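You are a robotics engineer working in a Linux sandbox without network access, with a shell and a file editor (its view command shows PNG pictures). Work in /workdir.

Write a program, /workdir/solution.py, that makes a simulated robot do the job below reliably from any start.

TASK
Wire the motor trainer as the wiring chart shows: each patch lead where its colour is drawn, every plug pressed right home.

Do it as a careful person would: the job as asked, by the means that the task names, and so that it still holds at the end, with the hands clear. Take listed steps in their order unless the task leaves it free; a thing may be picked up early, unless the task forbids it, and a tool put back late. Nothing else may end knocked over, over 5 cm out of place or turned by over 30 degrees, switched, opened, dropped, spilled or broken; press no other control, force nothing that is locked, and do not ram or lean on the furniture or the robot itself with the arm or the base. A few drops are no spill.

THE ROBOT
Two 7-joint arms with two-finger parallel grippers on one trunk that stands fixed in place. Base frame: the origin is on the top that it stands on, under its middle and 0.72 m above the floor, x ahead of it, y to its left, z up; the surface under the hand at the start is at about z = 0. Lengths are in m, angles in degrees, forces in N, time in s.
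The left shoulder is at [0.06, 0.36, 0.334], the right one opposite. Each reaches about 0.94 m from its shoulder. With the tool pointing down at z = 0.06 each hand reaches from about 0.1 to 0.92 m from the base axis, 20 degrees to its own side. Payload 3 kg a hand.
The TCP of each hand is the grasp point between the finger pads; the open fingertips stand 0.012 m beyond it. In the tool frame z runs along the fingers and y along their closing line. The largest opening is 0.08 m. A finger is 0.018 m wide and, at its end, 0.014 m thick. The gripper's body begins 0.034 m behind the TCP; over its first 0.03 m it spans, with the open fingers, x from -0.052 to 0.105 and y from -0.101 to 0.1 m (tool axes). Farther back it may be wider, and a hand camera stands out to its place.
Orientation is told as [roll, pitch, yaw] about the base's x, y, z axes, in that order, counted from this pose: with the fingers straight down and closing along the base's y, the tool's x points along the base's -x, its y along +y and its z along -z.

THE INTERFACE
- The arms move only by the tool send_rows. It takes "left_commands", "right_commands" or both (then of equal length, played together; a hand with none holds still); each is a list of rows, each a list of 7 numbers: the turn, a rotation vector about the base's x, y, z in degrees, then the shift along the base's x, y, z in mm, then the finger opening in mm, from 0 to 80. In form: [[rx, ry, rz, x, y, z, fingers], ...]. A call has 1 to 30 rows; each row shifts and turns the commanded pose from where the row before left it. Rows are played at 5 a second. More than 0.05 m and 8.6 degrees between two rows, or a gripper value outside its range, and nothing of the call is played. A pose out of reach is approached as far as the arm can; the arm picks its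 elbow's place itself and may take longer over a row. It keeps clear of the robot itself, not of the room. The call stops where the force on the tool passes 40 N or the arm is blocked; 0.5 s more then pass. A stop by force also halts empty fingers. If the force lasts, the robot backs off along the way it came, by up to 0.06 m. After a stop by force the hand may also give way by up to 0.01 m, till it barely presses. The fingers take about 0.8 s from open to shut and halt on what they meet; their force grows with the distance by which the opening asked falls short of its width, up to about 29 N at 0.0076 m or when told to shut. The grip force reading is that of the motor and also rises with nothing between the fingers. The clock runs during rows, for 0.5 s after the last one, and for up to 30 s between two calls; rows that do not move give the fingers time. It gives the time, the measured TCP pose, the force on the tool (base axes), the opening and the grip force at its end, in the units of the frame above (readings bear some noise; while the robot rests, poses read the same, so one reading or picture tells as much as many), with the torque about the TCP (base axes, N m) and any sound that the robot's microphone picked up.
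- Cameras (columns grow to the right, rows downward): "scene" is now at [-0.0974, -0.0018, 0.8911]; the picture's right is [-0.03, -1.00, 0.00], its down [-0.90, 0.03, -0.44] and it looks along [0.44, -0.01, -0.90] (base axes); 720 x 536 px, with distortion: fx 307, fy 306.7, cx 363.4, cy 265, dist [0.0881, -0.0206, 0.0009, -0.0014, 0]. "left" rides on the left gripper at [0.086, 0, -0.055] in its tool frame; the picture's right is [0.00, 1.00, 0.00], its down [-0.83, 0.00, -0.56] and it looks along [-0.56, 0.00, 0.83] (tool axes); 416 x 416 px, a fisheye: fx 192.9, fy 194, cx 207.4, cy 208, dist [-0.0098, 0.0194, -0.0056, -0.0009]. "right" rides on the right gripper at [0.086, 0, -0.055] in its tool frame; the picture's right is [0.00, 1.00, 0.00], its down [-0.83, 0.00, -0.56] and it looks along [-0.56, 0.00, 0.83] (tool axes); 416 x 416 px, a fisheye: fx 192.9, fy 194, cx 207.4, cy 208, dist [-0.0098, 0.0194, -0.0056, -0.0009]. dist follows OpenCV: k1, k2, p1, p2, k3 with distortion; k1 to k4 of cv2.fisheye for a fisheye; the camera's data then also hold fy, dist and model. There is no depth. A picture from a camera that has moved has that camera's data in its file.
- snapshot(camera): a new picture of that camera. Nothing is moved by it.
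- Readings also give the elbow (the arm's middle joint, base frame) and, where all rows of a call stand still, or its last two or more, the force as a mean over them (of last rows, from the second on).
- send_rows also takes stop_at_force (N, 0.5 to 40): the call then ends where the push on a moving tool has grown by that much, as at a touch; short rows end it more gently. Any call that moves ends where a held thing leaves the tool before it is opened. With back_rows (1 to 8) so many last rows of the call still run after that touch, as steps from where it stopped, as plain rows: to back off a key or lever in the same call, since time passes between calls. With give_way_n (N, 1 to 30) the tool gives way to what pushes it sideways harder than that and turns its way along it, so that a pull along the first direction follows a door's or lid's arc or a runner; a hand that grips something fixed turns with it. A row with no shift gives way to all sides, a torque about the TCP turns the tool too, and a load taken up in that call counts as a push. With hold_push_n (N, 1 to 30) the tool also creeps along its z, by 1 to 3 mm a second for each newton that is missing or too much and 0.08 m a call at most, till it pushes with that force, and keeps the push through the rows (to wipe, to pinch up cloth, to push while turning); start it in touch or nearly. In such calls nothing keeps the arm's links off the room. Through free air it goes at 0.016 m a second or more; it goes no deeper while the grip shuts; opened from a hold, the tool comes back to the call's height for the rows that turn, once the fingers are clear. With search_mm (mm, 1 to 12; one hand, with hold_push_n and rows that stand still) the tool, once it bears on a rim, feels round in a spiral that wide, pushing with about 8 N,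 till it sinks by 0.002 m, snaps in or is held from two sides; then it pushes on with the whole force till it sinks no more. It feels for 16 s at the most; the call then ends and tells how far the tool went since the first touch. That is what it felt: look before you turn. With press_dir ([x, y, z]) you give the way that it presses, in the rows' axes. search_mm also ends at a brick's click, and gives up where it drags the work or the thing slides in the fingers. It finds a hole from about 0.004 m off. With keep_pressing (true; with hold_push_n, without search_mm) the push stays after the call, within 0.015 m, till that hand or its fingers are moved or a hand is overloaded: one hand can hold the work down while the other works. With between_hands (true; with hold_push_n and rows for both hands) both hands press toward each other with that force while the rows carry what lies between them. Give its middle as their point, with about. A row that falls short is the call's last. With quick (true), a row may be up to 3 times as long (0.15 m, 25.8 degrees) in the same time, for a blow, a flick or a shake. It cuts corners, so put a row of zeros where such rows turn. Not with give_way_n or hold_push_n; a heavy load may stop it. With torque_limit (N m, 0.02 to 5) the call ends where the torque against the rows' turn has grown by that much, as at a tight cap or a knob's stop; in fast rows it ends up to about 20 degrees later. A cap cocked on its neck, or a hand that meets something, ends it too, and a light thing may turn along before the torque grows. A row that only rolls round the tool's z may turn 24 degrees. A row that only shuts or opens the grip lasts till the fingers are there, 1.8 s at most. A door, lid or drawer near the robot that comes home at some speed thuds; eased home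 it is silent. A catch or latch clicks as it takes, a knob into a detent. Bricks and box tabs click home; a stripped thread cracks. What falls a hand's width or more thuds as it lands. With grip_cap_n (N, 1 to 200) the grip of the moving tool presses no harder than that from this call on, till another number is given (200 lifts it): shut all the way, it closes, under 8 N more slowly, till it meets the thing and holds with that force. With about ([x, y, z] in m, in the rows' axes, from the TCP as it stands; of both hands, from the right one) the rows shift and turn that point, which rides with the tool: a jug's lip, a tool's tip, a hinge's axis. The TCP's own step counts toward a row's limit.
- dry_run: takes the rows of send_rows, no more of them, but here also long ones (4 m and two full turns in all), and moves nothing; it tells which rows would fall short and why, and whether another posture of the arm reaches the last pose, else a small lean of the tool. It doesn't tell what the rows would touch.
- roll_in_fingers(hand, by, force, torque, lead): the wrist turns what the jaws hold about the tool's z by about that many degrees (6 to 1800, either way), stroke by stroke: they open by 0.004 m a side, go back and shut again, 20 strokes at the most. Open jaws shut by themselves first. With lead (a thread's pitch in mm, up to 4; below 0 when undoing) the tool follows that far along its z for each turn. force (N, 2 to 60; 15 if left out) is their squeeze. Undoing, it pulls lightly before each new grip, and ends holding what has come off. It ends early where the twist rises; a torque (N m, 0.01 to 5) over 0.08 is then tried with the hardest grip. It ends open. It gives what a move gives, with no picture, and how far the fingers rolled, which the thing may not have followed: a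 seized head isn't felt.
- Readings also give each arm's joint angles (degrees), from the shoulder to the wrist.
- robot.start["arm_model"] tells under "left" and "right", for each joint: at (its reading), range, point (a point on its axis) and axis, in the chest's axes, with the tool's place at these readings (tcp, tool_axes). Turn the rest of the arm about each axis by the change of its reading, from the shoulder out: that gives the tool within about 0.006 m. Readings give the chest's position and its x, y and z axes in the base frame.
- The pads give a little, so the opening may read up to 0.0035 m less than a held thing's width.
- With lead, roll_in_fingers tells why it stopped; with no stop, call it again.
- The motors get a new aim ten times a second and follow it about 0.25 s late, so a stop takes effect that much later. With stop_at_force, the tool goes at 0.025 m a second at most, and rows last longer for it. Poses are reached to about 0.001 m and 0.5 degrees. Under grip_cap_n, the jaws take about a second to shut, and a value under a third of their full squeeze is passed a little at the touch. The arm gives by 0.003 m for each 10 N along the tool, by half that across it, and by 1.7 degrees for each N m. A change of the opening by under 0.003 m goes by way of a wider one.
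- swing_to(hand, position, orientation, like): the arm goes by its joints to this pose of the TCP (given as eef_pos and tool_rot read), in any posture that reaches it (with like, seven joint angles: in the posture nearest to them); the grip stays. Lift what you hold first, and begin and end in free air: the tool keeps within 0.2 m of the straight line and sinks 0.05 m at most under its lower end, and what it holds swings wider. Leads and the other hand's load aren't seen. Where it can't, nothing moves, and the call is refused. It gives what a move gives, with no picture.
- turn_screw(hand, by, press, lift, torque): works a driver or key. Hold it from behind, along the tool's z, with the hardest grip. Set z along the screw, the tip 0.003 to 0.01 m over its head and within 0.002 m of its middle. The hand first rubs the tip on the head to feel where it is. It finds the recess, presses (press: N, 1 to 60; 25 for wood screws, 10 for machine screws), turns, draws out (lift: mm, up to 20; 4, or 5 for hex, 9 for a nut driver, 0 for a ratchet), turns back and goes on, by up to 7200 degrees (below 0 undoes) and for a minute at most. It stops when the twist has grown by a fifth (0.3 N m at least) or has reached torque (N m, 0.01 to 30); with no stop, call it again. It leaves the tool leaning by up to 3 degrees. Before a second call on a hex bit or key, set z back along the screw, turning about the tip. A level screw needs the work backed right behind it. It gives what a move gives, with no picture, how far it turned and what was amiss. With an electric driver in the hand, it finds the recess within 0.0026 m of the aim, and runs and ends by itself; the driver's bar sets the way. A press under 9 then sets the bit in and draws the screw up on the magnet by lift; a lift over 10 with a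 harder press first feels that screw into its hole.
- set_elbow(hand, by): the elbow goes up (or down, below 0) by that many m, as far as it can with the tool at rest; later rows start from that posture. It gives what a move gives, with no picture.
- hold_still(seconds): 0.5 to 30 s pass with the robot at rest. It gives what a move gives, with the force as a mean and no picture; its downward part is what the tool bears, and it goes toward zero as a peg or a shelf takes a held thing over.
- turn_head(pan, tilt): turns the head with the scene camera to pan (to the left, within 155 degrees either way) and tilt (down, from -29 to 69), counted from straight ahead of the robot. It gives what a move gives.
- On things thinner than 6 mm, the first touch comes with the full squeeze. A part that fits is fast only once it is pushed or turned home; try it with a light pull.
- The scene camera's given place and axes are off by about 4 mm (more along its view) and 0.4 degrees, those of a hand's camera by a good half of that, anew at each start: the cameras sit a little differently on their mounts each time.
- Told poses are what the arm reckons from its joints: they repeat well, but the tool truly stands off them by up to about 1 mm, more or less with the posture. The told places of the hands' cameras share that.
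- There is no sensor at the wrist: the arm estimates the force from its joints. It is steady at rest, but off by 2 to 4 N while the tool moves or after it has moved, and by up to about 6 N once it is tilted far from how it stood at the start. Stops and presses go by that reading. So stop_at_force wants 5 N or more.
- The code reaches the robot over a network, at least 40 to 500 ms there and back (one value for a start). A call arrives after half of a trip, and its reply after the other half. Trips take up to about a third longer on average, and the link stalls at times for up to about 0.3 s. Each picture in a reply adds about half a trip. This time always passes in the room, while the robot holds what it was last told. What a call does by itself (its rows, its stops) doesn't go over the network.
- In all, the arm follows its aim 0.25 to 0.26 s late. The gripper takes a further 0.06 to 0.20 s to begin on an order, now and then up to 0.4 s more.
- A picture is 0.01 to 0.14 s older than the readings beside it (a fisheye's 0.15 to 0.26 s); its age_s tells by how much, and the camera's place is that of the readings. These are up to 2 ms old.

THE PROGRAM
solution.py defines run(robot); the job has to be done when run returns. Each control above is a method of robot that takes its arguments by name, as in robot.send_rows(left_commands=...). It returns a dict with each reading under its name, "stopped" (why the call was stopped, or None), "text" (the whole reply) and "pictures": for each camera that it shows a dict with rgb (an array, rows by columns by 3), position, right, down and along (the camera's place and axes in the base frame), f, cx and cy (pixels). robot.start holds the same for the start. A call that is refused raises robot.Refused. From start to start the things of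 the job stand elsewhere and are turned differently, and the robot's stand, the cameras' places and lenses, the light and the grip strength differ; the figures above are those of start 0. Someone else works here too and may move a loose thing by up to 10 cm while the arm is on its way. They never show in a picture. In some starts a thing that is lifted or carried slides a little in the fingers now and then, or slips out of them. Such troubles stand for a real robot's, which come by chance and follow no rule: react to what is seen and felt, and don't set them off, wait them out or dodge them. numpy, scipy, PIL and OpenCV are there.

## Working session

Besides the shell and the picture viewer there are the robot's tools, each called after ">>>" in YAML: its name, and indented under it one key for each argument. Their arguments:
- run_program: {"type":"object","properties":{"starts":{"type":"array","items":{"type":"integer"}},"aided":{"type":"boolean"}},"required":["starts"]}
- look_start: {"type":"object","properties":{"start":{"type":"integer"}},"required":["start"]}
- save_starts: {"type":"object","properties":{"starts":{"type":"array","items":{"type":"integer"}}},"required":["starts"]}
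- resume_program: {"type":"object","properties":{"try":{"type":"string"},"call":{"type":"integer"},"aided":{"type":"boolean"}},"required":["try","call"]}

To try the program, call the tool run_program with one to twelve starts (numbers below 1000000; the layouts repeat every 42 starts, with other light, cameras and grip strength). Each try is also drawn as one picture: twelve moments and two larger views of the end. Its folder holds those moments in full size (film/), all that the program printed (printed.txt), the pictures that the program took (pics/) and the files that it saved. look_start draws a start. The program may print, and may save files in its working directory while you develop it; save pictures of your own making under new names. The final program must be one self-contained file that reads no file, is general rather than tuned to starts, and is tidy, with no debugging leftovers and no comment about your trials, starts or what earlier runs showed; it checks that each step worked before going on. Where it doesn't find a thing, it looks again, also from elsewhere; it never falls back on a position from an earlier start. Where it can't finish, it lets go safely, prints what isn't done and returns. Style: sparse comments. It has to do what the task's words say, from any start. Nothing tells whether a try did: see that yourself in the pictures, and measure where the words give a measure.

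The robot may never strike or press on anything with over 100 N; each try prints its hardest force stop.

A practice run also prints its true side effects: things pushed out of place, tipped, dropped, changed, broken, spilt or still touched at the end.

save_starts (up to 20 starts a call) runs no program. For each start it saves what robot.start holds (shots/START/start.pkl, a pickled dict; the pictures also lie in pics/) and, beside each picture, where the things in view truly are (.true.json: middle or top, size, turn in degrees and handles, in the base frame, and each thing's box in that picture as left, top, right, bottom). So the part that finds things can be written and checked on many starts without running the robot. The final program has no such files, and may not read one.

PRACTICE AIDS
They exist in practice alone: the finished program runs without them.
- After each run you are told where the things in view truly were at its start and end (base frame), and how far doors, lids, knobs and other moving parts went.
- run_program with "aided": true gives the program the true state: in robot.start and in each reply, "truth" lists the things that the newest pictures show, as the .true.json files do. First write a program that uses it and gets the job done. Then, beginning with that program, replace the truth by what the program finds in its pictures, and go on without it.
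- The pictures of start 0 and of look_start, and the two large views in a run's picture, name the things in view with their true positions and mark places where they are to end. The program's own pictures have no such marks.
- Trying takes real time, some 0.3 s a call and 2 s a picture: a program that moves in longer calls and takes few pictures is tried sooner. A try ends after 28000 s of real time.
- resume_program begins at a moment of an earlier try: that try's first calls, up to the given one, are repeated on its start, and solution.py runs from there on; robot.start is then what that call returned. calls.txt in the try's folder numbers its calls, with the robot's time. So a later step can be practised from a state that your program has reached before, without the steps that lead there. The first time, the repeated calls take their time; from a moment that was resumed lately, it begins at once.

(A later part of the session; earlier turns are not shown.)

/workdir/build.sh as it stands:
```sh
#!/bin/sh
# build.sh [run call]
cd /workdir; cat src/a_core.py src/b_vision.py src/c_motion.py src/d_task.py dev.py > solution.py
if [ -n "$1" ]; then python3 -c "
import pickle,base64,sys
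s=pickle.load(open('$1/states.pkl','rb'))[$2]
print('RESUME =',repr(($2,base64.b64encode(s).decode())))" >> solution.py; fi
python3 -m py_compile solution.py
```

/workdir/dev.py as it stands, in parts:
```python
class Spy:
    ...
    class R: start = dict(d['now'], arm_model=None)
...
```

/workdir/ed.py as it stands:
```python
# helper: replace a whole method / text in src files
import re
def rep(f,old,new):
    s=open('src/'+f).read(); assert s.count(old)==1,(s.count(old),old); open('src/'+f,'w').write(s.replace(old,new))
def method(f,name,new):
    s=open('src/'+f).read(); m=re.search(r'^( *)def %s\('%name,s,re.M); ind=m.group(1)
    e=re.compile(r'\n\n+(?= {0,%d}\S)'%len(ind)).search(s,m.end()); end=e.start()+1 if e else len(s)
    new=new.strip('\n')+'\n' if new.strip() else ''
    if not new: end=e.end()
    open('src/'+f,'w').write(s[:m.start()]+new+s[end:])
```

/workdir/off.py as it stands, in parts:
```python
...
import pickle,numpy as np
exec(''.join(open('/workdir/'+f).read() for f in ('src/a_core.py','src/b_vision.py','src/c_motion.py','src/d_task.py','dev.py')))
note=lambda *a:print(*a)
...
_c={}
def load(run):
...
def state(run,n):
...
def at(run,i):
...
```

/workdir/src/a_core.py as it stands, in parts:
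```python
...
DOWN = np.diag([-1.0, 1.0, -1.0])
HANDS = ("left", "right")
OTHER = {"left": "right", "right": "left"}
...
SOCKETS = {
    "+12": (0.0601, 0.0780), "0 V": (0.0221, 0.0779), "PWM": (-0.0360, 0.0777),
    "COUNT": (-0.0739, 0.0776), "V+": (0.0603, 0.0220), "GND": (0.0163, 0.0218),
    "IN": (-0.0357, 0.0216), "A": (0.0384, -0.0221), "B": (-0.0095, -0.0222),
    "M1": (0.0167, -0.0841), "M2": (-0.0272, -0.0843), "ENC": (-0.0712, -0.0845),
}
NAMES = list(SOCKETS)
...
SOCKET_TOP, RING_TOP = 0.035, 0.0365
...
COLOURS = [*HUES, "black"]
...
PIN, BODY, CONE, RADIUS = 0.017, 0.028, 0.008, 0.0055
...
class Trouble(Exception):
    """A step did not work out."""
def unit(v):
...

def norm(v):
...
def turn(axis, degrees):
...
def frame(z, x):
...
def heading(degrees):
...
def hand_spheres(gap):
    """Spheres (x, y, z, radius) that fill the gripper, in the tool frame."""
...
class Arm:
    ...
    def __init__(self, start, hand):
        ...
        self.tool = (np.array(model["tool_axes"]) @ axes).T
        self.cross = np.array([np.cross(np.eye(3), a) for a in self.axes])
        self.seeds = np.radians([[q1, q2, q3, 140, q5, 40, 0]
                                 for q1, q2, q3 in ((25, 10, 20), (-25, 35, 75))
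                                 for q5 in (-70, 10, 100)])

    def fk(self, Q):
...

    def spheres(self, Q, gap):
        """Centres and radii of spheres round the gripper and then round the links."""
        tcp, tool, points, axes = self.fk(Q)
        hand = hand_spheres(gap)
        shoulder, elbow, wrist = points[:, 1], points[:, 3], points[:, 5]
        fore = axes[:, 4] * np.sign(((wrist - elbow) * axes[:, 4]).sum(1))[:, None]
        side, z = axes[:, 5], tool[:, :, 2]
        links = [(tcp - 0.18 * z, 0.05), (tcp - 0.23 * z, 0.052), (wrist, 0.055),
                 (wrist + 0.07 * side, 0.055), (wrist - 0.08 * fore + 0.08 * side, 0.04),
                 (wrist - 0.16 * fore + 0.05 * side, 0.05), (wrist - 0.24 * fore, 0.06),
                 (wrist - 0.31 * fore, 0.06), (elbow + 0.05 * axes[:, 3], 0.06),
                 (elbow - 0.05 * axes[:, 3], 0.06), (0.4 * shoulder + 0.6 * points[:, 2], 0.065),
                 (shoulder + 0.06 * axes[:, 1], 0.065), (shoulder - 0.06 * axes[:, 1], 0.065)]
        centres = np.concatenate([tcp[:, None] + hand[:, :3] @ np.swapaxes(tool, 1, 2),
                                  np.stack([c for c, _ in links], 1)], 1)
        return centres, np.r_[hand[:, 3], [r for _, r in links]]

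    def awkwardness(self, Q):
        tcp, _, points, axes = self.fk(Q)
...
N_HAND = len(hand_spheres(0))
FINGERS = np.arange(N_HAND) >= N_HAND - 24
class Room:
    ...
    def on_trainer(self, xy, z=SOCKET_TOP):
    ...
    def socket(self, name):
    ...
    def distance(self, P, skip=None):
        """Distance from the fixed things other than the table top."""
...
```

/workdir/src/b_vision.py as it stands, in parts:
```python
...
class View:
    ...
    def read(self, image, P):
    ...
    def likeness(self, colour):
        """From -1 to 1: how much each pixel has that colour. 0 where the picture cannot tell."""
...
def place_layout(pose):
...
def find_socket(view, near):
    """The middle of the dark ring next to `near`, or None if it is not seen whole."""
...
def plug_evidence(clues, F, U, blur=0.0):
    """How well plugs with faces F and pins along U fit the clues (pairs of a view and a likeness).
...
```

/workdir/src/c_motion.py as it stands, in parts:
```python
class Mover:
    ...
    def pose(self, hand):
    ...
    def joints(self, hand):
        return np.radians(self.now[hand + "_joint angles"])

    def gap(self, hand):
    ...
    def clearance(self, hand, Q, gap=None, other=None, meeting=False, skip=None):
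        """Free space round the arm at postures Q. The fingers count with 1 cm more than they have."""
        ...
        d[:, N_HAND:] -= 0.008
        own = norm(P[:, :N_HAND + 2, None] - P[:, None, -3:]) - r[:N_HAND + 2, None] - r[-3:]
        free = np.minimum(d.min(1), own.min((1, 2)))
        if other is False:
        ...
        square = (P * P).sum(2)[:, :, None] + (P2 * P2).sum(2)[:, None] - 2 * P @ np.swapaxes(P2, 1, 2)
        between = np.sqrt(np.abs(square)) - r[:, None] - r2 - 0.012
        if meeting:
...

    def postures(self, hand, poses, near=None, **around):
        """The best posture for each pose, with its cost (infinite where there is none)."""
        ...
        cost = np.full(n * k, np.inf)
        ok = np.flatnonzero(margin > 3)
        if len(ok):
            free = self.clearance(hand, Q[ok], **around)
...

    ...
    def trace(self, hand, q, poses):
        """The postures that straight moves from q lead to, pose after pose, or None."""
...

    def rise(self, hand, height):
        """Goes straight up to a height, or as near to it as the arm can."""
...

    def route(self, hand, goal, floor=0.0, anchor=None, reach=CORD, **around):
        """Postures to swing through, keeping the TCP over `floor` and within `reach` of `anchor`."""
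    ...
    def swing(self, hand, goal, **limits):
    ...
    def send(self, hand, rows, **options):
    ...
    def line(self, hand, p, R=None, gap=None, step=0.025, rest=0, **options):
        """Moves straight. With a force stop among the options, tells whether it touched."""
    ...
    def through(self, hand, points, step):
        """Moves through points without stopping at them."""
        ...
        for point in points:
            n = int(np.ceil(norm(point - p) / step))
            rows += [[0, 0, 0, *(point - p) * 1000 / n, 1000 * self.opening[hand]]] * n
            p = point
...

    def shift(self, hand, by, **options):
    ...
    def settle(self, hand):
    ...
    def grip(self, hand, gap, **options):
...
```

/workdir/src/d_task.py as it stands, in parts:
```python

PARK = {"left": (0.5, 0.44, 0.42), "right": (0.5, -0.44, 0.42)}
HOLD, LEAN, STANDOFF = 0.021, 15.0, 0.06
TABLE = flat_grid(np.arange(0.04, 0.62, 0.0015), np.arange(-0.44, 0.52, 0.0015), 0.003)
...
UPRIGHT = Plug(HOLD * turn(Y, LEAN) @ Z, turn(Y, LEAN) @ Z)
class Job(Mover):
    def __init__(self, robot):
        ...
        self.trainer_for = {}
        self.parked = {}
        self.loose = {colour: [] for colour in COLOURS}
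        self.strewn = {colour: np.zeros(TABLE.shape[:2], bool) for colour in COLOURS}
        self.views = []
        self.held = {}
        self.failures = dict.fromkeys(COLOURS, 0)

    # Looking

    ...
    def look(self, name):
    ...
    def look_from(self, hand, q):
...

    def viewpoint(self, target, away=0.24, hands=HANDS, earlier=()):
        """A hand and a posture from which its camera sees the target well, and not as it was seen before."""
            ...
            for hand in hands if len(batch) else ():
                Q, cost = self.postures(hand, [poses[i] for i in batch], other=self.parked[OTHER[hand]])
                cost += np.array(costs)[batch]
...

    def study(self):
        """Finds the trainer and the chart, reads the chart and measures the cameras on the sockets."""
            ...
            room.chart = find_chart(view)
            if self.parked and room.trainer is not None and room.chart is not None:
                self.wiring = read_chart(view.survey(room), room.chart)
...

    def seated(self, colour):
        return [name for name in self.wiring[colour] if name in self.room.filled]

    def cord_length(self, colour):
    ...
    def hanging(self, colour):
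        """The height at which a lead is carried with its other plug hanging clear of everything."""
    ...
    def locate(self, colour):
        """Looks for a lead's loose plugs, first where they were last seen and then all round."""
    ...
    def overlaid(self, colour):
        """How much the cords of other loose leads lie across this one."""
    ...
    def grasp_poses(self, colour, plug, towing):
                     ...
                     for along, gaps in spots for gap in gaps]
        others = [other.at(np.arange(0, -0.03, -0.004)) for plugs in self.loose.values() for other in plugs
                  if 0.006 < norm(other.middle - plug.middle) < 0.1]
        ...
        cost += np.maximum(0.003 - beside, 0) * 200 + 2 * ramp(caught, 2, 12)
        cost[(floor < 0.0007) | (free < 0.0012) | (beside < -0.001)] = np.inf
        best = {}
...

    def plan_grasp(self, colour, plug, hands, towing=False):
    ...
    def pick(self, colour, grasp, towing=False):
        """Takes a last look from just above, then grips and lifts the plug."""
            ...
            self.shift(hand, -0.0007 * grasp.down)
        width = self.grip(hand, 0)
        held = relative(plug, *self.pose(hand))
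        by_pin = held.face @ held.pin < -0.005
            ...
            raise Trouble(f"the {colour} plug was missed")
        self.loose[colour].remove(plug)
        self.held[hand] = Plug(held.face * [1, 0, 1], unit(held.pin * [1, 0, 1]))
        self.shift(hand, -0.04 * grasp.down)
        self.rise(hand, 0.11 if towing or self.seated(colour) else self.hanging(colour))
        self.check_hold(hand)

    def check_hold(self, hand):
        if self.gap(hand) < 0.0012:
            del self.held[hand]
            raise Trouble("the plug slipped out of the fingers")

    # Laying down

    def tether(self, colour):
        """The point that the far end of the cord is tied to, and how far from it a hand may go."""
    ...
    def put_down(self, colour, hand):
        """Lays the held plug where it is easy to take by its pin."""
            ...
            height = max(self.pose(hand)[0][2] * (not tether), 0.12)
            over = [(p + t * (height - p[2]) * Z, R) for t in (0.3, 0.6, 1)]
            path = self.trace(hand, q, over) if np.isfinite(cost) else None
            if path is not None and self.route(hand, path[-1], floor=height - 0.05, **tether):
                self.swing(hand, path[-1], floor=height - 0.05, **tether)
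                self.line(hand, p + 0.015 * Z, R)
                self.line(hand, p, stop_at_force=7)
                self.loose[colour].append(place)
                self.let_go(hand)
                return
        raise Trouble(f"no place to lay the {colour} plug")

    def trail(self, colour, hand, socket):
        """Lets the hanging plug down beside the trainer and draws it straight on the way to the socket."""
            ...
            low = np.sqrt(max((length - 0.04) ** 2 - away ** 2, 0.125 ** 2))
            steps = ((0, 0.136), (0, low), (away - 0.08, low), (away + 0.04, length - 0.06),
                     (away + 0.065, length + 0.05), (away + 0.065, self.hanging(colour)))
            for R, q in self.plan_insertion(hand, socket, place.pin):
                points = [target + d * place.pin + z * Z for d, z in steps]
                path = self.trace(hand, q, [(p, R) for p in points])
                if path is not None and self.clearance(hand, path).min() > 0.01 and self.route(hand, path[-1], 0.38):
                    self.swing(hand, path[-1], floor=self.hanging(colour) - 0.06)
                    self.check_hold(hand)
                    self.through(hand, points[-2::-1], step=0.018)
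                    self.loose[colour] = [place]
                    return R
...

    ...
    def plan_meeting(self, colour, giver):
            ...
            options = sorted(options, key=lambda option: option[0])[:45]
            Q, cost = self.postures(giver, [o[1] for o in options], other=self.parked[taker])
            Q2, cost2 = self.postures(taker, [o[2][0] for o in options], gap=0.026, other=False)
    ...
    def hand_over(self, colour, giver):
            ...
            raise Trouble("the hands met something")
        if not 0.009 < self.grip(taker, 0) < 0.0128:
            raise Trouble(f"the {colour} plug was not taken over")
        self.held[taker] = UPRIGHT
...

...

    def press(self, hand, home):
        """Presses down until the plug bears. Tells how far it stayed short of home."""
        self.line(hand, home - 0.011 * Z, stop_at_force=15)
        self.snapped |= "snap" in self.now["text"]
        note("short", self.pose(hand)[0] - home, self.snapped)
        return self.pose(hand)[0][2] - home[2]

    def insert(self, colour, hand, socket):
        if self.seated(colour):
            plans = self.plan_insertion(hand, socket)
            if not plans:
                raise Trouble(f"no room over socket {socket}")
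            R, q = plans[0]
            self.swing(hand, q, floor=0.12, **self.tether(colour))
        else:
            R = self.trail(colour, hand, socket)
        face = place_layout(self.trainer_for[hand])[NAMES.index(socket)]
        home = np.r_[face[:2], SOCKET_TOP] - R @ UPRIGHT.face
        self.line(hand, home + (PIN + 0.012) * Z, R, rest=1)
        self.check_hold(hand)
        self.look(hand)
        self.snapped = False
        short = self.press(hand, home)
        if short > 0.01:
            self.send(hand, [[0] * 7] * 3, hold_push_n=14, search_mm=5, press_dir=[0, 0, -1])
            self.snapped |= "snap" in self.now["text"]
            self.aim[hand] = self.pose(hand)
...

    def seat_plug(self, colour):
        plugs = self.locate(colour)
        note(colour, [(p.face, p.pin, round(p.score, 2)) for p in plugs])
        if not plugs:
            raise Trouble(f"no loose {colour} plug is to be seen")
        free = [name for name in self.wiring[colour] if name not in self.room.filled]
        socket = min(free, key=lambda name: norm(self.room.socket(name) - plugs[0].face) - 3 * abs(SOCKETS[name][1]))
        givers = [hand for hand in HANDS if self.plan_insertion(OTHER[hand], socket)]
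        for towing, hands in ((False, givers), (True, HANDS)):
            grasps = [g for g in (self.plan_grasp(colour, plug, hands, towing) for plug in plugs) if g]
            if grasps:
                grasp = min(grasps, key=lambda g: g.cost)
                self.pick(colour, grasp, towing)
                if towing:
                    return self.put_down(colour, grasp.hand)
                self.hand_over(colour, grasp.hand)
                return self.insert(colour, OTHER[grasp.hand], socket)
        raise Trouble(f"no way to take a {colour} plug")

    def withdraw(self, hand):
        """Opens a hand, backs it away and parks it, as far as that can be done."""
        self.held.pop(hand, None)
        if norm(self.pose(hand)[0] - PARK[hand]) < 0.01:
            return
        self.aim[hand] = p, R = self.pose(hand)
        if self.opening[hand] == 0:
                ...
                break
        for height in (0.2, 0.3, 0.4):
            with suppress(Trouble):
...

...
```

View /workdir/v/a.png

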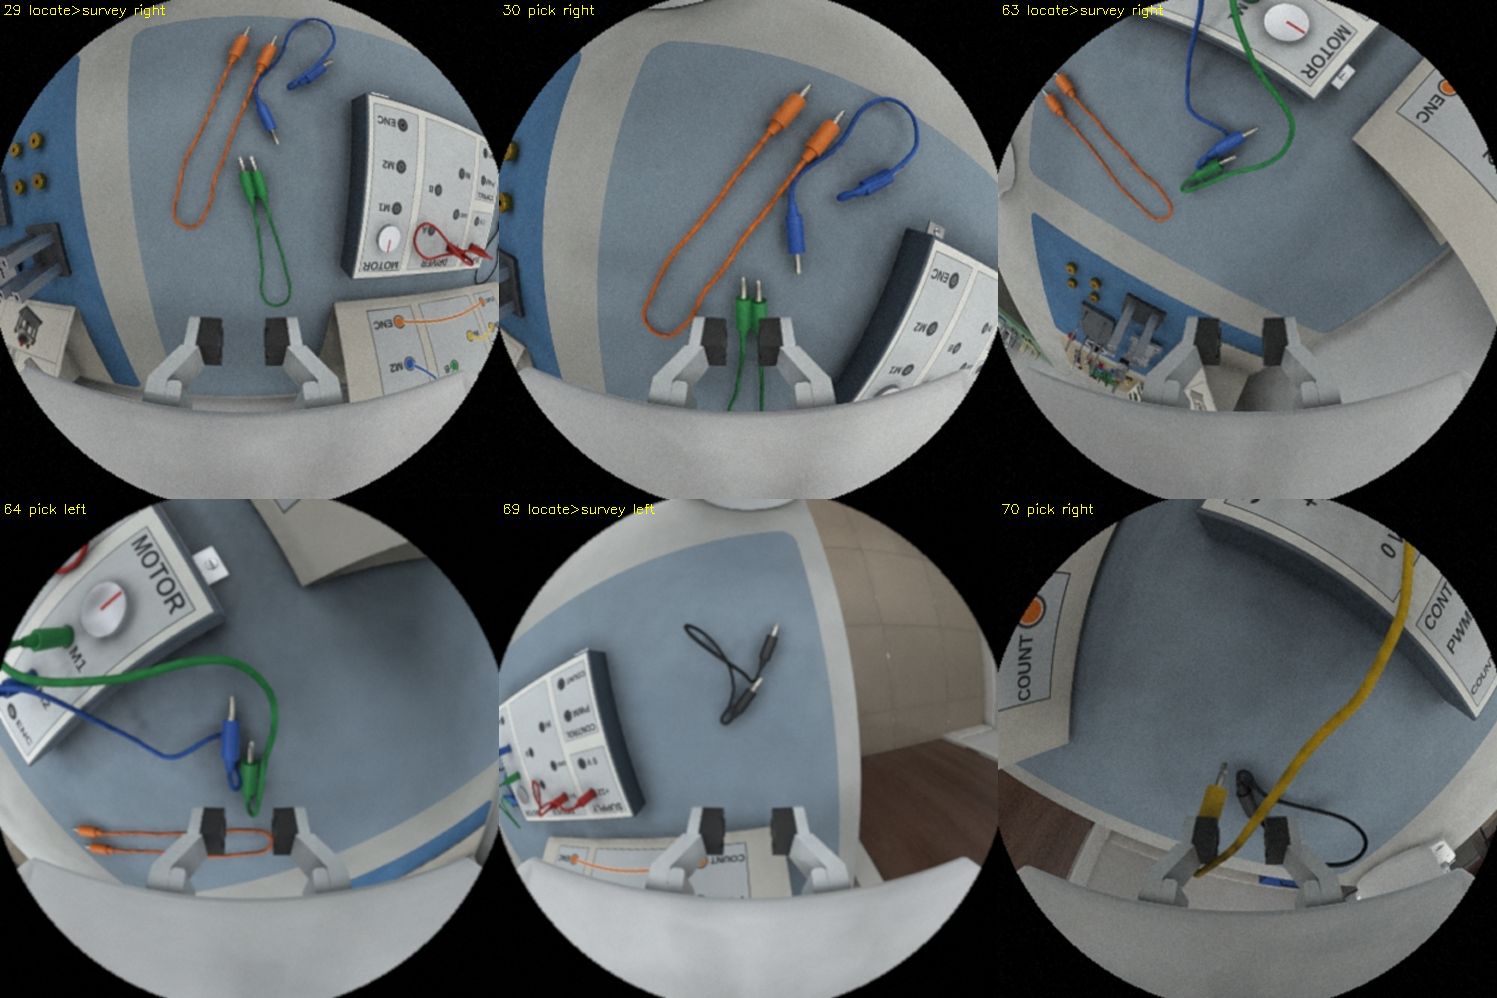

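```bash
cd /workdir && cp -r src src_v16 && cat > p1.py <<'EOF'
from ed import *
rep('a_core.py','''        self.cross = np.array([np.cross(np.eye(3), a) for a in self.axes])
''','''        self.cross = np.array([np.cross(np.eye(3), a) for a in self.axes])
        self.inward = -np.sign(self.points[0, 1])
''')
method('a_core.py','spheres','''
    def spheres(self, Q, gap):
        """Centres and radii of spheres round the gripper and then round the links."""
        tcp, tool, points, axes = self.fk(Q)
        hand = hand_spheres(gap)
        shoulder, elbow, wrist = points[:, 1], points[:, 3], points[:, 5]
        upper, z = unit(points[:, 2] - shoulder), tool[:, :, 2]
        fore = axes[:, 4] * np.sign(((wrist - elbow) * axes[:, 4]).sum(1))[:, None]
        a, b, c = (self.inward * axes[:, i] for i in (1, 3, 5))
        links = [(tcp - 0.18 * z, 0.05), (tcp - 0.24 * z, 0.047), (wrist, 0.055), (wrist + 0.075 * c, 0.054),
                 (wrist - 0.08 * fore + 0.08 * c, 0.04), (wrist - 0.16 * fore + 0.05 * c, 0.05),
                 (wrist - 0.24 * fore, 0.06), (wrist - 0.31 * fore, 0.06), (elbow + 0.055 * b, 0.068),
                 (elbow - 0.05 * b, 0.06), (shoulder + 0.19 * upper, 0.065), (shoulder + 0.1 * upper, 0.067),
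                 (shoulder + 0.082 * a + 0.01 * Z, 0.068), (shoulder - 0.07 * a, 0.065)]
        centres = np.concatenate([tcp[:, None] + hand[:, :3] @ np.swapaxes(tool, 1, 2),
                                  np.stack([centre for centre, _ in links], 1)], 1)
        return centres, np.r_[hand[:, 3], [radius for _, radius in links]]
''')
rep('c_motion.py','''        own = norm(P[:, :N_HAND + 2, None] - P[:, None, -3:]) - r[:N_HAND + 2, None] - r[-3:]
''','''        own = norm(P[:, :N_HAND + 2, None] - P[:, None, -4:]) - r[:N_HAND + 2, None] - r[-4:] - 0.008
''')
rep('c_motion.py','''- r[:, None] - r2 - 0.012''','''- r[:, None] - r2 - 0.016''')
rep('c_motion.py','''        ok = np.flatnonzero(margin > 3)
''','''        ok = np.flatnonzero((margin > 3) & (np.abs(Q[:, 2]) < 1.7))
''')
EOF
python3 p1.py; cat > t11.py <<'EOF'
from off import *
j=state('runs/016_start10',36)
for h in HANDS: j.arms[h].inward=-np.sign(j.arms[h].points[0,1])
arm=j.arms['left']
grid=[(np.array([x,y,z]),turn(Z,yaw)@DOWN) for x in (0.17,0.2,0.23,0.27,0.32,0.4) for y in (0.2,0.25,0.3,0.35,0.4) for z in (0.012,0.25,0.44) for yaw in (-20,20)]
for q in ([-4.3,-20.4,-5.1,127,-2,73,-8.5],[15,-10,-70,115,-10,70,-10],[25,-20,-90,115,-20,70,0],[25,-30,-100,115,-25,75,0],[0,-20,-70,115,-20,75,0],[25,-40,-110,115,-35,75,0],[-70,10,0,115,0,55,0]):
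    q=np.radians(q); t,R,P,_=arm.fk(q[None])
    Q,c=j.postures('right',grid,other=q,gap=0.02)
    ok=np.isfinite(c).reshape(6,5,3,2).any(3)
    print(np.degrees(q),t[0],R[0][:,2],'elbow',P[0,3],ok.sum((0,1))); print(' | '.join(' '.join(''.join('#' if v else '.' for v in row) for row in ok[:,:,k]) for k in range(3)))
EOF
python3 t11.py
```

```text
[ -4.3 -20.4  -5.1 127.   -2.   73.   -8.5] [0.5012 0.4395 0.4211] [ 0.0054  0.0032 -1.    ] elbow [0.0264 0.365  0.6587] [18 16  7]
#.... ###.. ####. ####. ###.. ###.. | ..... ..... ##.#. ##### ####. ####. | .#... ##... #.... #.... #.... #....
[ 15. -10. -70. 115. -10.  70. -10.] [0.3389 0.817  0.3777] [-0.0126 -0.0178 -0.9998] elbow [0.0539 0.4421 0.65  ] [18 18 16]
#.... ###.. ####. ####. ###.. ###.. | ..... #.... ####. ##### ####. ####. | .#... ###.. ####. ###.. ###.. ##...
[ 25. -20. -90. 115. -20.  70.   0.] [0.2326 0.8745 0.3368] [-0.0076 -0.0662 -0.9978] elbow [-0.0031  0.4806  0.6309] [18 20 18]
#.... ###.. ####. ####. ###.. ###.. | #.... ##... ####. ##### ####. ####. | .##.. ####. ####. ###.. ###.. ##...
[  25.  -30. -100.  115.  -25.   75.    0.] [0.1319 0.8806 0.2728] [ 0.0257 -0.2373 -0.9711] elbow [-0.0601  0.5058  0.6004] [18 20 19]
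#.... ###.. ####. ####. ###.. ###.. | #.... ##... ####. ##### ####. ####. | .###. ####. ####. ###.. ###.. ##...
[  0. -20. -70. 115. -20.  75.   0.] [0.1672 0.8701 0.3932] [-0.0209 -0.0271 -0.9994] elbow [-0.0216  0.4377  0.6405] [18 17 18]
#.... ###.. ####. ####. ###.. ###.. | ..... ..... ####. ##### ####. ####. | .##.. ####. ####. ###.. ###.. ##...
[  25.  -40. -110.  115.  -35.   75.    0.] [0.0411 0.8797 0.1855] [ 0.024  -0.3238 -0.9458] elbow [-0.111   0.5254  0.5578] [18 20 19]
#.... ###.. ####. ####. ###.. ###.. | #.... ##... ####. ##### ####. ####. | .###. ####. ####. ###.. ###.. ##...
[-70.  10.   0. 115.   0.  55.   0.] [0.2603 0.9107 0.2711] [ 0. -0. -1.] elbow [0.1064 0.4881 0.6308] [16 10 14]
#.... ##... ###.. ####. ###.. ###.. | ..... ..... #.... #.... ####. ####. | .#... ##... ###.. ###.. ###.. ##...
```

```bash
cd /workdir && cat >> off.py <<'EOF'
_st=state
def state(run,n):
    j=_st(run,n)
    for a in j.arms.values(): a.inward=-np.sign(a.points[0,1])
    return j
EOF
cat > t12.py <<'EOF'
from off import *
import sys
for run in sys.argv[1:]:
  L=load(run)[0]; F=[];E=[]
  for i,(t,c,r) in enumerate(L):
    if c=='scene' or i<12 or not ('let_go' in t or t=='survey'): continue
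    j,v=at(run,i); out=[]
    for col,names in j.wiring.items():
        for n in names:
            P=j.room.socket(n)
            if norm(P-v.position)>0.3: continue
            hs=np.arange(-0.003,0.0131,0.001)
            tot,most=plug_evidence([(v,v.likeness(col))],P+hs[:,None]*Z,np.tile(-Z,(len(hs),1)))
            if most[3]<0.4: continue
            tilt=np.degrees(np.arccos(unit(v.position-P)[2]))
            ring=find_socket(v,P+0.0015*Z); 
            (F if n in j.room.filled else E).append((round(tot[3]/most[3],2),col,n,i,int(tilt),round(most[3],2),int(1000*hs[tot.argmax()]),ring is not None and round(1000*norm(ring[:2]-P[:2]),1)))
  print(run,len(F),len(E)); print('FILLED',np.percentile([f[0] for f in F],[0,10,25,50,75,100])); print(*sorted(F)[:22],sep='\n'); print('heights',np.unique([f[6] for f in F if f[0]>0.3],return_counts=True), 'ring seen',sum(bool(f[7]) for f in F))
  print('EMPTY',np.percentile([f[0] for f in E],[0,10,25,50,75,100]),'ring seen',sum(bool(f[7]) for f in E)); print(*sorted(E)[-6:],sep='\n')
EOF
python3 t12.py runs/016_start10 runs/016_start23
```

```text
runs/016_start10 47 61
FILLED [-0.75  -0.602 -0.045  0.35   0.48   0.72 ]
(-0.75, 'blue', 'A', 31, 15, 1.0, -2, 1.0)
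(-0.73, 'blue', 'A', 65, 17, 1.0, -1, False)
(-0.69, 'blue', 'A', 41, 19, 1.0, -1, 0.9)
(-0.66, 'blue', 'A', 66, 21, 1.0, -2, 0.8)
(-0.62, 'blue', 'A', 46, 23, 1.0, -1, False)
(-0.59, 'blue', 'A', 26, 25, 1.0, -1, 1.3)
(-0.49, 'blue', 'A', 36, 33, 0.83, -1, False)
(-0.43, 'blue', 'A', 51, 41, 0.66, -3, 1.0)
(-0.19, 'black', 'GND', 65, 12, 1.0, 4, False)
(-0.16, 'black', 'GND', 46, 17, 1.0, -1, False)
(-0.15, 'black', '0 V', 66, 12, 1.0, 4, False)
(-0.12, 'black', 'GND', 66, 16, 1.0, -2, False)
(0.03, 'red', '+12', 66, 4, 1.0, -3, False)
(0.07, 'blue', 'M2', 41, 15, 1.0, 6, 0.7)
(0.08, 'black', '0 V', 36, 30, 0.83, 13, False)
(0.08, 'black', '0 V', 65, 20, 0.92, 0, False)
(0.08, 'green', 'B', 65, 8, 1.0, 13, False)
(0.21, 'red', 'V+', 66, 10, 1.0, 9, False)
(0.24, 'green', 'B', 66, 27, 1.0, 1, 1.6)
(0.27, 'red', '+12', 26, 30, 0.83, 1, False)
(0.29, 'blue', 'M2', 65, 20, 1.0, 3, False)
(0.31, 'blue', 'M2', 46, 26, 0.92, 3, 2.4)
heights (array([-1,  1,  2,  3, 12, 13]), array([ 1, 11,  9,  3,  1,  1])) ring seen 14
EMPTY [-0.89 -0.83 -0.69 -0.51 -0.41 -0.28] ring seen 58
(-0.33, 'black', '0 V', 15, 53, 0.66, 1, 1.8)
(-0.33, 'black', '0 V', 20, 48, 0.66, 2, 1.0)
(-0.32, 'black', '0 V', 31, 40, 0.66, -2, 1.0)
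(-0.3, 'black', 'GND', 20, 41, 0.75, -3, 1.0)
(-0.3, 'black', 'GND', 31, 26, 0.83, -3, 0.9)
(-0.28, 'black', 'GND', 36, 25, 1.0, -3, 1.4)
runs/016_start23 31 82
FILLED [-0.43   0.28   0.41   0.59   0.665  0.9  ]
(-0.43, 'green', 'M1', 85, 19, 1.0, -2, False)
(-0.08, 'orange', 'ENC', 86, 10, 1.0, 8, False)
(0.26, 'green', 'M1', 75, 16, 1.0, 4, False)
(0.28, 'red', '+12', 80, 15, 0.82, 4, False)
(0.31, 'red', 'V+', 85, 14, 1.0, 4, False)
(0.35, 'orange', 'COUNT', 85, 23, 1.0, 0, False)
(0.36, 'blue', 'M2', 85, 20, 1.0, 3, False)
(0.4, 'blue', 'M2', 75, 21, 0.92, 2, False)
(0.42, 'blue', 'M2', 61, 20, 1.0, 0, False)
(0.43, 'red', '+12', 85, 21, 1.0, 1, False)
(0.44, 'red', 'V+', 80, 28, 0.69, 1, False)
(0.45, 'blue', 'M2', 86, 21, 1.0, 0, False)
(0.45, 'green', 'M1', 86, 31, 0.83, 1, 0.5)
(0.5, 'orange', 'ENC', 85, 24, 1.0, 0, False)
(0.56, 'green', 'M1', 80, 48, 0.66, 2, 1.7)
(0.59, 'red', 'V+', 28, 32, 0.75, 1, False)
(0.6, 'red', '+12', 20, 31, 0.75, 1, False)
(0.63, 'blue', 'M2', 50, 31, 0.83, 1, False)
(0.63, 'blue', 'M2', 80, 49, 0.66, 3, 1.8)
(0.64, 'orange', 'COUNT', 80, 30, 0.83, 1, False)
(0.64, 'orange', 'ENC', 80, 51, 0.66, 2, False)
(0.65, 'red', '+12', 28, 42, 0.66, 2, False)
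heights (array([0, 1, 2, 3, 4]), array([ 4, 10,  9,  3,  1])) ring seen 4
EMPTY [-0.87   -0.708  -0.51   -0.43   -0.4025 -0.21  ] ring seen 68
(-0.29, 'black', 'GND', 45, 46, 0.64, -2, False)
(-0.28, 'black', 'GND', 61, 37, 0.75, 0, 0.3)
(-0.27, 'black', 'GND', 33, 54, 0.73, 1, 0.6)
(-0.26, 'black', '0 V', 68, 45, 0.73, 1, 0.7)
(-0.21, 'black', 'GND', 85, 5, 1.0, -2, 0.3)
(-0.21, 'black', 'GND', 86, 37, 0.83, 1, 0.2)
```

```bash
cd /workdir && cat > p2.py <<'EOF'
from ed import *
D='d_task.py'
rep(D,'''PARK = {"left": (0.5, 0.44, 0.42), "right": (0.5, -0.44, 0.42)}
''','''PARKED = np.radians([25, -20, -90, 103, -18, 82, 0])
''')
rep(D,'''        self.parked = {}
''','')
rep(D,'''        self.held = {}
''','''        self.held = {}
        self.width = {}
        self.missed = []
''')
s=open('src/'+D).read()
for a in ('self.parked[OTHER[hand]]','self.parked[taker]'): s=s.replace(a,'PARKED')
open('src/'+D,'w').write(s)
method(D,'park','''
    def parked(self, hand):
        return norm(self.pose(hand)[0] - self.arms[hand].fk(PARKED[None])[0][0]) < 0.02

    def park(self, hand):
        if not self.parked(hand):
            self.swing(hand, PARKED, floor=0.2)
''')
method(D,'viewpoint','''
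    def viewpoint(self, target, away=0.24, along=-Z, earlier=()):
        """A hand and a posture from which its camera sees the target well, and not as it was seen before."""
        poses, costs = [], []
        for _ in range(300):
            sight = unit(along + np.r_[self.rng.normal(size=2) * 0.35, 0])
            R = frame(sight, heading(self.rng.uniform(0, 360))) @ turn(Y, self.rng.uniform(0, 28))
            eye = target - away * sight
            if self.room.distance(target + np.linspace(0.2, 1, 10)[:, None] * (eye - target)).min() > 0.003:
                repeat = max([0] + [1 - norm(unit(target - view.position) - sight) / 0.5 for view in earlier])
                poses.append((eye - R @ [0.086, 0, -0.055], R))
                costs.append(8 * (1 - sight @ unit(along)) + 2 * (1 + R[2, 2]) + 0.4 * R[0, 0] + 3 * repeat)
        order = np.argsort(costs)
        for batch in (order[:10], order[10:40], order[40:120]):
            best = (np.inf, None, None)
            for hand in HANDS if len(batch) else ():
                Q, cost = self.postures(hand, [poses[i] for i in batch], other=PARKED)
                cost += np.array(costs)[batch] + 0.5 * self.parked(hand)
                if cost.min() < best[0]:
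                    best = (cost.min(), hand, Q[cost.argmin()])
            if best[1]:
                return best[1:]
        raise Trouble("no place to look from")
''')
rep(D,'''            if self.parked and room.trainer is not None and room.chart is not None:''','''            if self.parked("left") and room.trainer is not None and room.chart is not None:''')
rep(D,'''    def seated(self, colour):
''','''    def inspect(self):
        """Looks at the sockets from three sides and notes which hold their plugs. Returns those that stand proud."""
        views, proud = [], []
        for along in ((0.25, -0.75, -1), (0.7, 0, -1), (0.25, 0.75, -1)):
            with suppress(Trouble):
                place = self.viewpoint(self.room.on_trainer((0, 0)), 0.24, np.array(along), views)
                views.append(self.look_from(*place))
        heights = np.arange(0, 0.014, 0.001)
        for colour, names in self.wiring.items():
            for name in names:
                socket = self.room.socket(name)
                clues = [(v, v.likeness(colour)) for v in views if unit(v.position - socket)[2] < 0.93]
                if clues:
                    total, most = plug_evidence(clues, socket + heights[:, None] * Z, np.tile(-Z, (len(heights), 1)))
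                    fit = total / (most + 0.2)
                    note(name, colour, round(fit.max(), 2), fit.argmax(), round(most[0], 2))
                    if fit.max() < -0.1:
                        self.room.filled.pop(name, None)
                    elif fit.max() > 0.25:
                        self.room.filled[name] = colour
                        proud += [name] * (fit.max() > fit[:4].max() + 0.06)
        self.views = views
        return proud

    def seated(self, colour):
''')
rep(D,'''        cost[(floor < 0.0007)''','''        for point in self.missed:
            cost += 2.5 * (norm(p - point) < 0.009)
        cost[(floor < 0.0007)''')
rep(D,'''other.at(np.arange(0, -0.03, -0.004))''','''other.at(np.arange(0.012, -0.03, -0.004))''')
rep(D,'''        self.views = []
        self.line(hand, grasp.p - 0.022''','''        self.views = []
        self.missed.append(grasp.p)
        self.line(hand, grasp.p - 0.022''')
rep(D,'''        width = self.grip(hand, 0)
''','''        width = self.width[hand] = self.grip(hand, 0)
''')
rep(D,'''        self.loose[colour].remove(plug)
''','''        self.missed.pop()
        self.loose[colour].remove(plug)
''')
method(D,'check_hold','''
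    def check_hold(self, hand):
        if self.gap(hand) < 0.0012:
            del self.held[hand]
            raise Trouble("a plug slipped out of the fingers")
        if abs(self.gap(hand) - self.width[hand]) > 0.002:
            raise Trouble("a plug slid in the fingers")
''')
rep(D,'''        if not 0.009 < self.grip(taker, 0) < 0.0128:
''','''        self.width[taker] = self.grip(taker, 0)
        if not 0.009 < self.width[taker] < 0.0128:
''')
rep('c_motion.py','''    def rise(self, hand, height):''','''    def lead_in(self, hand, poses, near, **around):
        """A posture at the first pose from which straight moves lead freely through the others, or None."""
        (q,), (cost,) = self.postures(hand, poses[:1], near, **around)
        path = self.trace(hand, q, poses[1:]) if np.isfinite(cost) else None
        return q if path is not None and self.clearance(hand, path, **around).min() > 0.003 else None

    def rise(self, hand, height):''')
rep(D,'''            over = [(p + t * (height - p[2]) * Z, R) for t in (0.3, 0.6, 1)]
            path = self.trace(hand, q, over) if np.isfinite(cost) else None
            if path is not None and self.route(hand, path[-1], floor=height - 0.05, **tether):
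                self.swing(hand, path[-1], floor=height - 0.05, **tether)
''','''            descent = [(p + t * (height - p[2]) * Z, R) for t in (1, 0.75, 0.5, 0.25, 0)]
            q = self.lead_in(hand, descent, q, gap=0.02) if np.isfinite(cost) else None
            if q is not None and self.route(hand, q, floor=height - 0.05, **tether):
                self.swing(hand, q, floor=height - 0.05, **tether)
''')
rep(D,'''                self.let_go(hand)
                return
''','''                self.let_go(hand, 0.14)
                return
''')
rep(D,'''            steps = ((0, 0.136), (0, low), (away - 0.08, low), (away + 0.04, length - 0.06),
                     (away + 0.065, length + 0.05), (away + 0.065, self.hanging(colour)))
''','''            steps = ((away + 0.065, self.hanging(colour)), (away + 0.065, length + 0.05), (away + 0.04, length - 0.06),
                     (away - 0.08, low), (0, low), (0, 0.136))
''')
rep(D,'''                path = self.trace(hand, q, [(p, R) for p in points])
                if path is not None and self.clearance(hand, path).min() > 0.01 and self.route(hand, path[-1], 0.38):
                    self.swing(hand, path[-1], floor=self.hanging(colour) - 0.06)
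                    self.check_hold(hand)
                    self.through(hand, points[-2::-1], step=0.018)
''','''                q = self.lead_in(hand, [(p, R) for p in points], q)
                if q is not None and self.route(hand, q, self.hanging(colour) - 0.06):
                    self.swing(hand, q, floor=self.hanging(colour) - 0.06)
                    self.check_hold(hand)
                    self.through(hand, points[1:], step=0.018)
''')
method(D,'press','''
    def press(self, hand, home):
        """Presses down until the plug bears, feeling for the hole if need be. Tells whether it snapped home."""
        self.line(hand, home - 0.011 * Z, stop_at_force=15)
        snapped, short = "snap" in self.now["text"], self.pose(hand)[0][2] - home[2]
        note("short", self.pose(hand)[0] - home, snapped)
        if short > 0.01:
            self.send(hand, [[0] * 7] * 3, hold_push_n=14, search_mm=5, press_dir=[0, 0, -1])
            self.aim[hand] = self.pose(hand)
            snapped, short = "snap" in self.now["text"], self.pose(hand)[0][2] - home[2]
        if short < 0.01 and not (snapped and short < 0.001):
            self.line(hand, np.r_[self.pose(hand)[0][:2], home[2] - 0.011], stop_at_force=15)
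            note("short", self.pose(hand)[0] - home, self.now["text"].count("snap"))
        return snapped or "snap" in self.now["text"]

    def sweep(self, hand, socket, home, radius):
        """Draws the held plug's pin round a socket to push cords off it."""
        over, R = home + (PIN + 0.0012) * Z, self.aim[hand][1]
        self.line(hand, np.r_[self.aim[hand][0][:2], over[2]])
        fingers, points = hand_spheres(0.011)[FINGERS], []
        for angle in range(0, 600, 20):
            ray = over + np.linspace(0, radius * min(angle / 200, 1), 12)[:, None] * heading(angle)
            free = self.room.distance(ray[:, None] + fingers[:, :3] @ R.T, socket) - fingers[:, 3]
            points.append(ray[max(np.cumprod(free.min(1) > 0.002).sum() - 1, 0)])
        self.through(hand, [*points, over + 0.003 * Z], step=0.008)
''')
rep('c_motion.py','''            n = int(np.ceil(norm(point - p) / step))
''','''            n = int(norm(point - p) / step) + 1
''')
method(D,'insert','''
    def home(self, hand, socket, R):
        """Where the TCP stands when the plug that it holds is right home."""
        face = place_layout(self.trainer_for[hand])[NAMES.index(socket)]
        return np.r_[face[:2], SOCKET_TOP] - R @ UPRIGHT.face

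    def go_over(self, hand, socket, **limits):
        for R, q in self.plan_insertion(hand, socket):
            if self.route(hand, q, **limits):
                self.swing(hand, q, **limits)
                return R
        raise Trouble(f"no room over socket {socket}")

    def insert(self, colour, hand, socket):
        if self.seated(colour):
            R = self.go_over(hand, socket, floor=0.12, **self.tether(colour))
        else:
            R = self.trail(colour, hand, socket)
        home = self.home(hand, socket, R)
        self.check_hold(hand)
        self.line(hand, home + (PIN + 0.012) * Z, R, rest=1)
        self.look(hand)
        for radius in (0, 0.014, 0.022):
            self.check_hold(hand)
            if radius:
                self.sweep(hand, socket, home, radius)
                self.look(hand)
            if self.press(hand, home):
                self.room.filled[socket] = colour
                return self.let_go(hand, self.loop_height(colour))
        self.shift(hand, 0.07 * Z)
        raise Trouble(f"the {colour} plug did not go into socket {socket}")

    def take_seated(self, socket):
        """Grips the plug that stands in a socket. Returns the hand and where it has the plug home."""
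        hands = [hand for hand in HANDS[::1 if SOCKETS[socket][1] > 0 else -1] if self.plan_insertion(hand, socket)]
        if not hands:
            raise Trouble(f"no room over socket {socket}")
        hand = hands[0]
        self.park(OTHER[hand])
        self.grip(hand, 0.02)
        home = self.home(hand, socket, self.go_over(hand, socket, floor=0.17))
        self.line(hand, home + 0.04 * Z)
        self.line(hand, home + 0.002 * Z, stop_at_force=8)
        self.width[hand] = self.grip(hand, 0)
        if not 0.009 < self.width[hand] < 0.0165:
            raise Trouble(f"the plug in socket {socket} was missed")
        return hand, home

    def press_again(self, socket):
        hand, home = self.take_seated(socket)
        self.line(hand, home - 0.02 * Z, stop_at_force=15)
        self.let_go(hand, self.loop_height(self.room.filled[socket]))

    def lay_anew(self, colour):
        """Pulls out a lead's one seated plug and puts it in again, so that the other comes to lie elsewhere."""
        socket = self.seated(colour)[0]
        hand, _ = self.take_seated(socket)
        self.shift(hand, 0.03 * Z, step=0.005)
        del self.room.filled[socket]
        self.held[hand], self.loose[colour] = UPRIGHT, []
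        self.rise(hand, self.hanging(colour))
        self.insert(colour, hand, socket)
''')
method(D,'let_go','''
    def loop_height(self, colour):
        """The height over which the fingers cannot catch in a plugged lead."""
        return 0.13 + self.cord_length(colour) / 2

    def let_go(self, hand, height):
        self.held.pop(hand, None)
        self.aim[hand] = self.pose(hand)
        self.grip(hand, 0.02)
        self.shift(hand, 0.04 * Z)
        self.rise(hand, height)
        self.settle(hand)
        self.views = [self.look(hand)]
''')
method(D,'seat_plug','''
    def seat_plug(self, colour):
        plugs = self.locate(colour)
        note(colour, [(p.face, p.pin, round(p.score, 2)) for p in plugs])
        free = [name for name in self.wiring[colour] if name not in self.room.filled]
        options = []
        for plug in plugs:
            socket = min(free, key=lambda name: norm(self.room.socket(name) - plug.face) - 3 * abs(SOCKETS[name][1]))
            grasp = self.plan_grasp(colour, plug, [hand for hand in HANDS if self.plan_insertion(OTHER[hand], socket)])
            options += [(grasp.cost, grasp, socket)] if grasp else []
        if min([np.inf] + [option[0] for option in options]) > 3:
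            grasps = [self.plan_grasp(colour, plug, HANDS, towing=True) for plug in plugs]
            options += [(grasp.cost + 2, grasp, None) for grasp in grasps if grasp]
        cost, grasp, socket = min(options, key=lambda option: option[0], default=(np.inf, None, None))
        note("cost", cost, socket)
        if self.seated(colour) and cost > 7:
            return self.lay_anew(colour)
        if grasp is None:
            raise Trouble(f"no {colour} plug can be taken")
        self.pick(colour, grasp, towing=socket is None)
        if socket is None:
            return self.put_down(colour, grasp.hand)
        self.hand_over(colour, grasp.hand)
        self.insert(colour, OTHER[grasp.hand], socket)
''')
rep(D,'''        if norm(self.pose(hand)[0] - PARK[hand]) < 0.01:
            return
        self.aim[hand] = p, R''','''        if self.parked(hand):
            return
        self.aim[hand] = p, R''')
rep(D,'''for height in (0.2, 0.3, 0.4):''','''for height in (0.26, 0.33, 0.4):''')
method(D,'work','''
    def attempt(self, colour, step, *arguments):
        try:
            step(*arguments)
        except Trouble as trouble:
            print(trouble)
            self.failures[colour] += 1
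            self.recover(colour)

    def work(self):
        self.study()
        note(self.wiring, self.room.trainer, self.room.chart, {c: len(p) for c, p in self.loose.items()})
        pressed, checked = set(), False
        for _ in range(60):
            todo = [colour for colour in COLOURS if len(self.seated(colour)) < 2 and self.failures[colour] < 5]
            if todo:
                note({c: (self.overlaid(c), round(float(self.urgency(c)), 2)) for c in todo})
                colour, checked = min(todo, key=self.urgency), False
                self.attempt(colour, self.seat_plug, colour)
            elif checked:
                break
            else:
                proud = [name for name in self.inspect() if name not in pressed]
                for name in proud:
                    self.attempt(self.room.filled[name], self.press_again, name)
                pressed, checked = pressed | set(proud), not proud
        for hand in HANDS:
            self.withdraw(hand)
        self.look("scene")
        for colour, names in self.wiring.items():
            if len(self.seated(colour)) < 2:
                print(f"Not done: the {colour} lead does not join {names[0]} and {names[1]}.")
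''')
EOF
python3 p2.py && ./build.sh && cat > t7.py <<'EOF'
from off import *
import time
for n,col,hand,sock in ((295,'green',None,'M1'),(454,'yellow',None,'PWM')):
    j=state('runs/016_start23',n); hand=list(j.held)[0]; j.missed=[]
    j.now=dict(j.now); j.now[OTHER[hand]+'_joint angles']=np.degrees(PARKED)
    class Done(Exception): pass
    def sw(hand,goal,**k):
        for q in j.route(hand,goal,**k): print(np.degrees(q).round(1), j.arms[hand].fk(q[None])[0])
        raise Done
    j.swing=sw; t=time.time()
    try: j.trail(col,hand,sock)
    except Exception as e: print(hand,repr(e),time.time()-t)
print(j.arms['right'].fk(PARKED[None])[:2])
EOF
python3 t7.py
```

```text
[ 57.7  45.1   8.1  38.6 -16.9  86.4  47.5] [[ 0.4683 -0.303   0.44  ]]
left Done() 0.9571828842163086
[ 50.9  42.1  16.   45.8  -7.3  78.5 -12.9] [[0.4564 0.3194 0.44  ]]
right Done() 0.7739665508270264
(array([[ 0.208 , -0.8948,  0.4126]]), array([[[-0.4865,  0.8737,  0.0012],
        [ 0.8706,  0.4847,  0.0848],
        [ 0.0735,  0.0423, -0.9964]]]))
```

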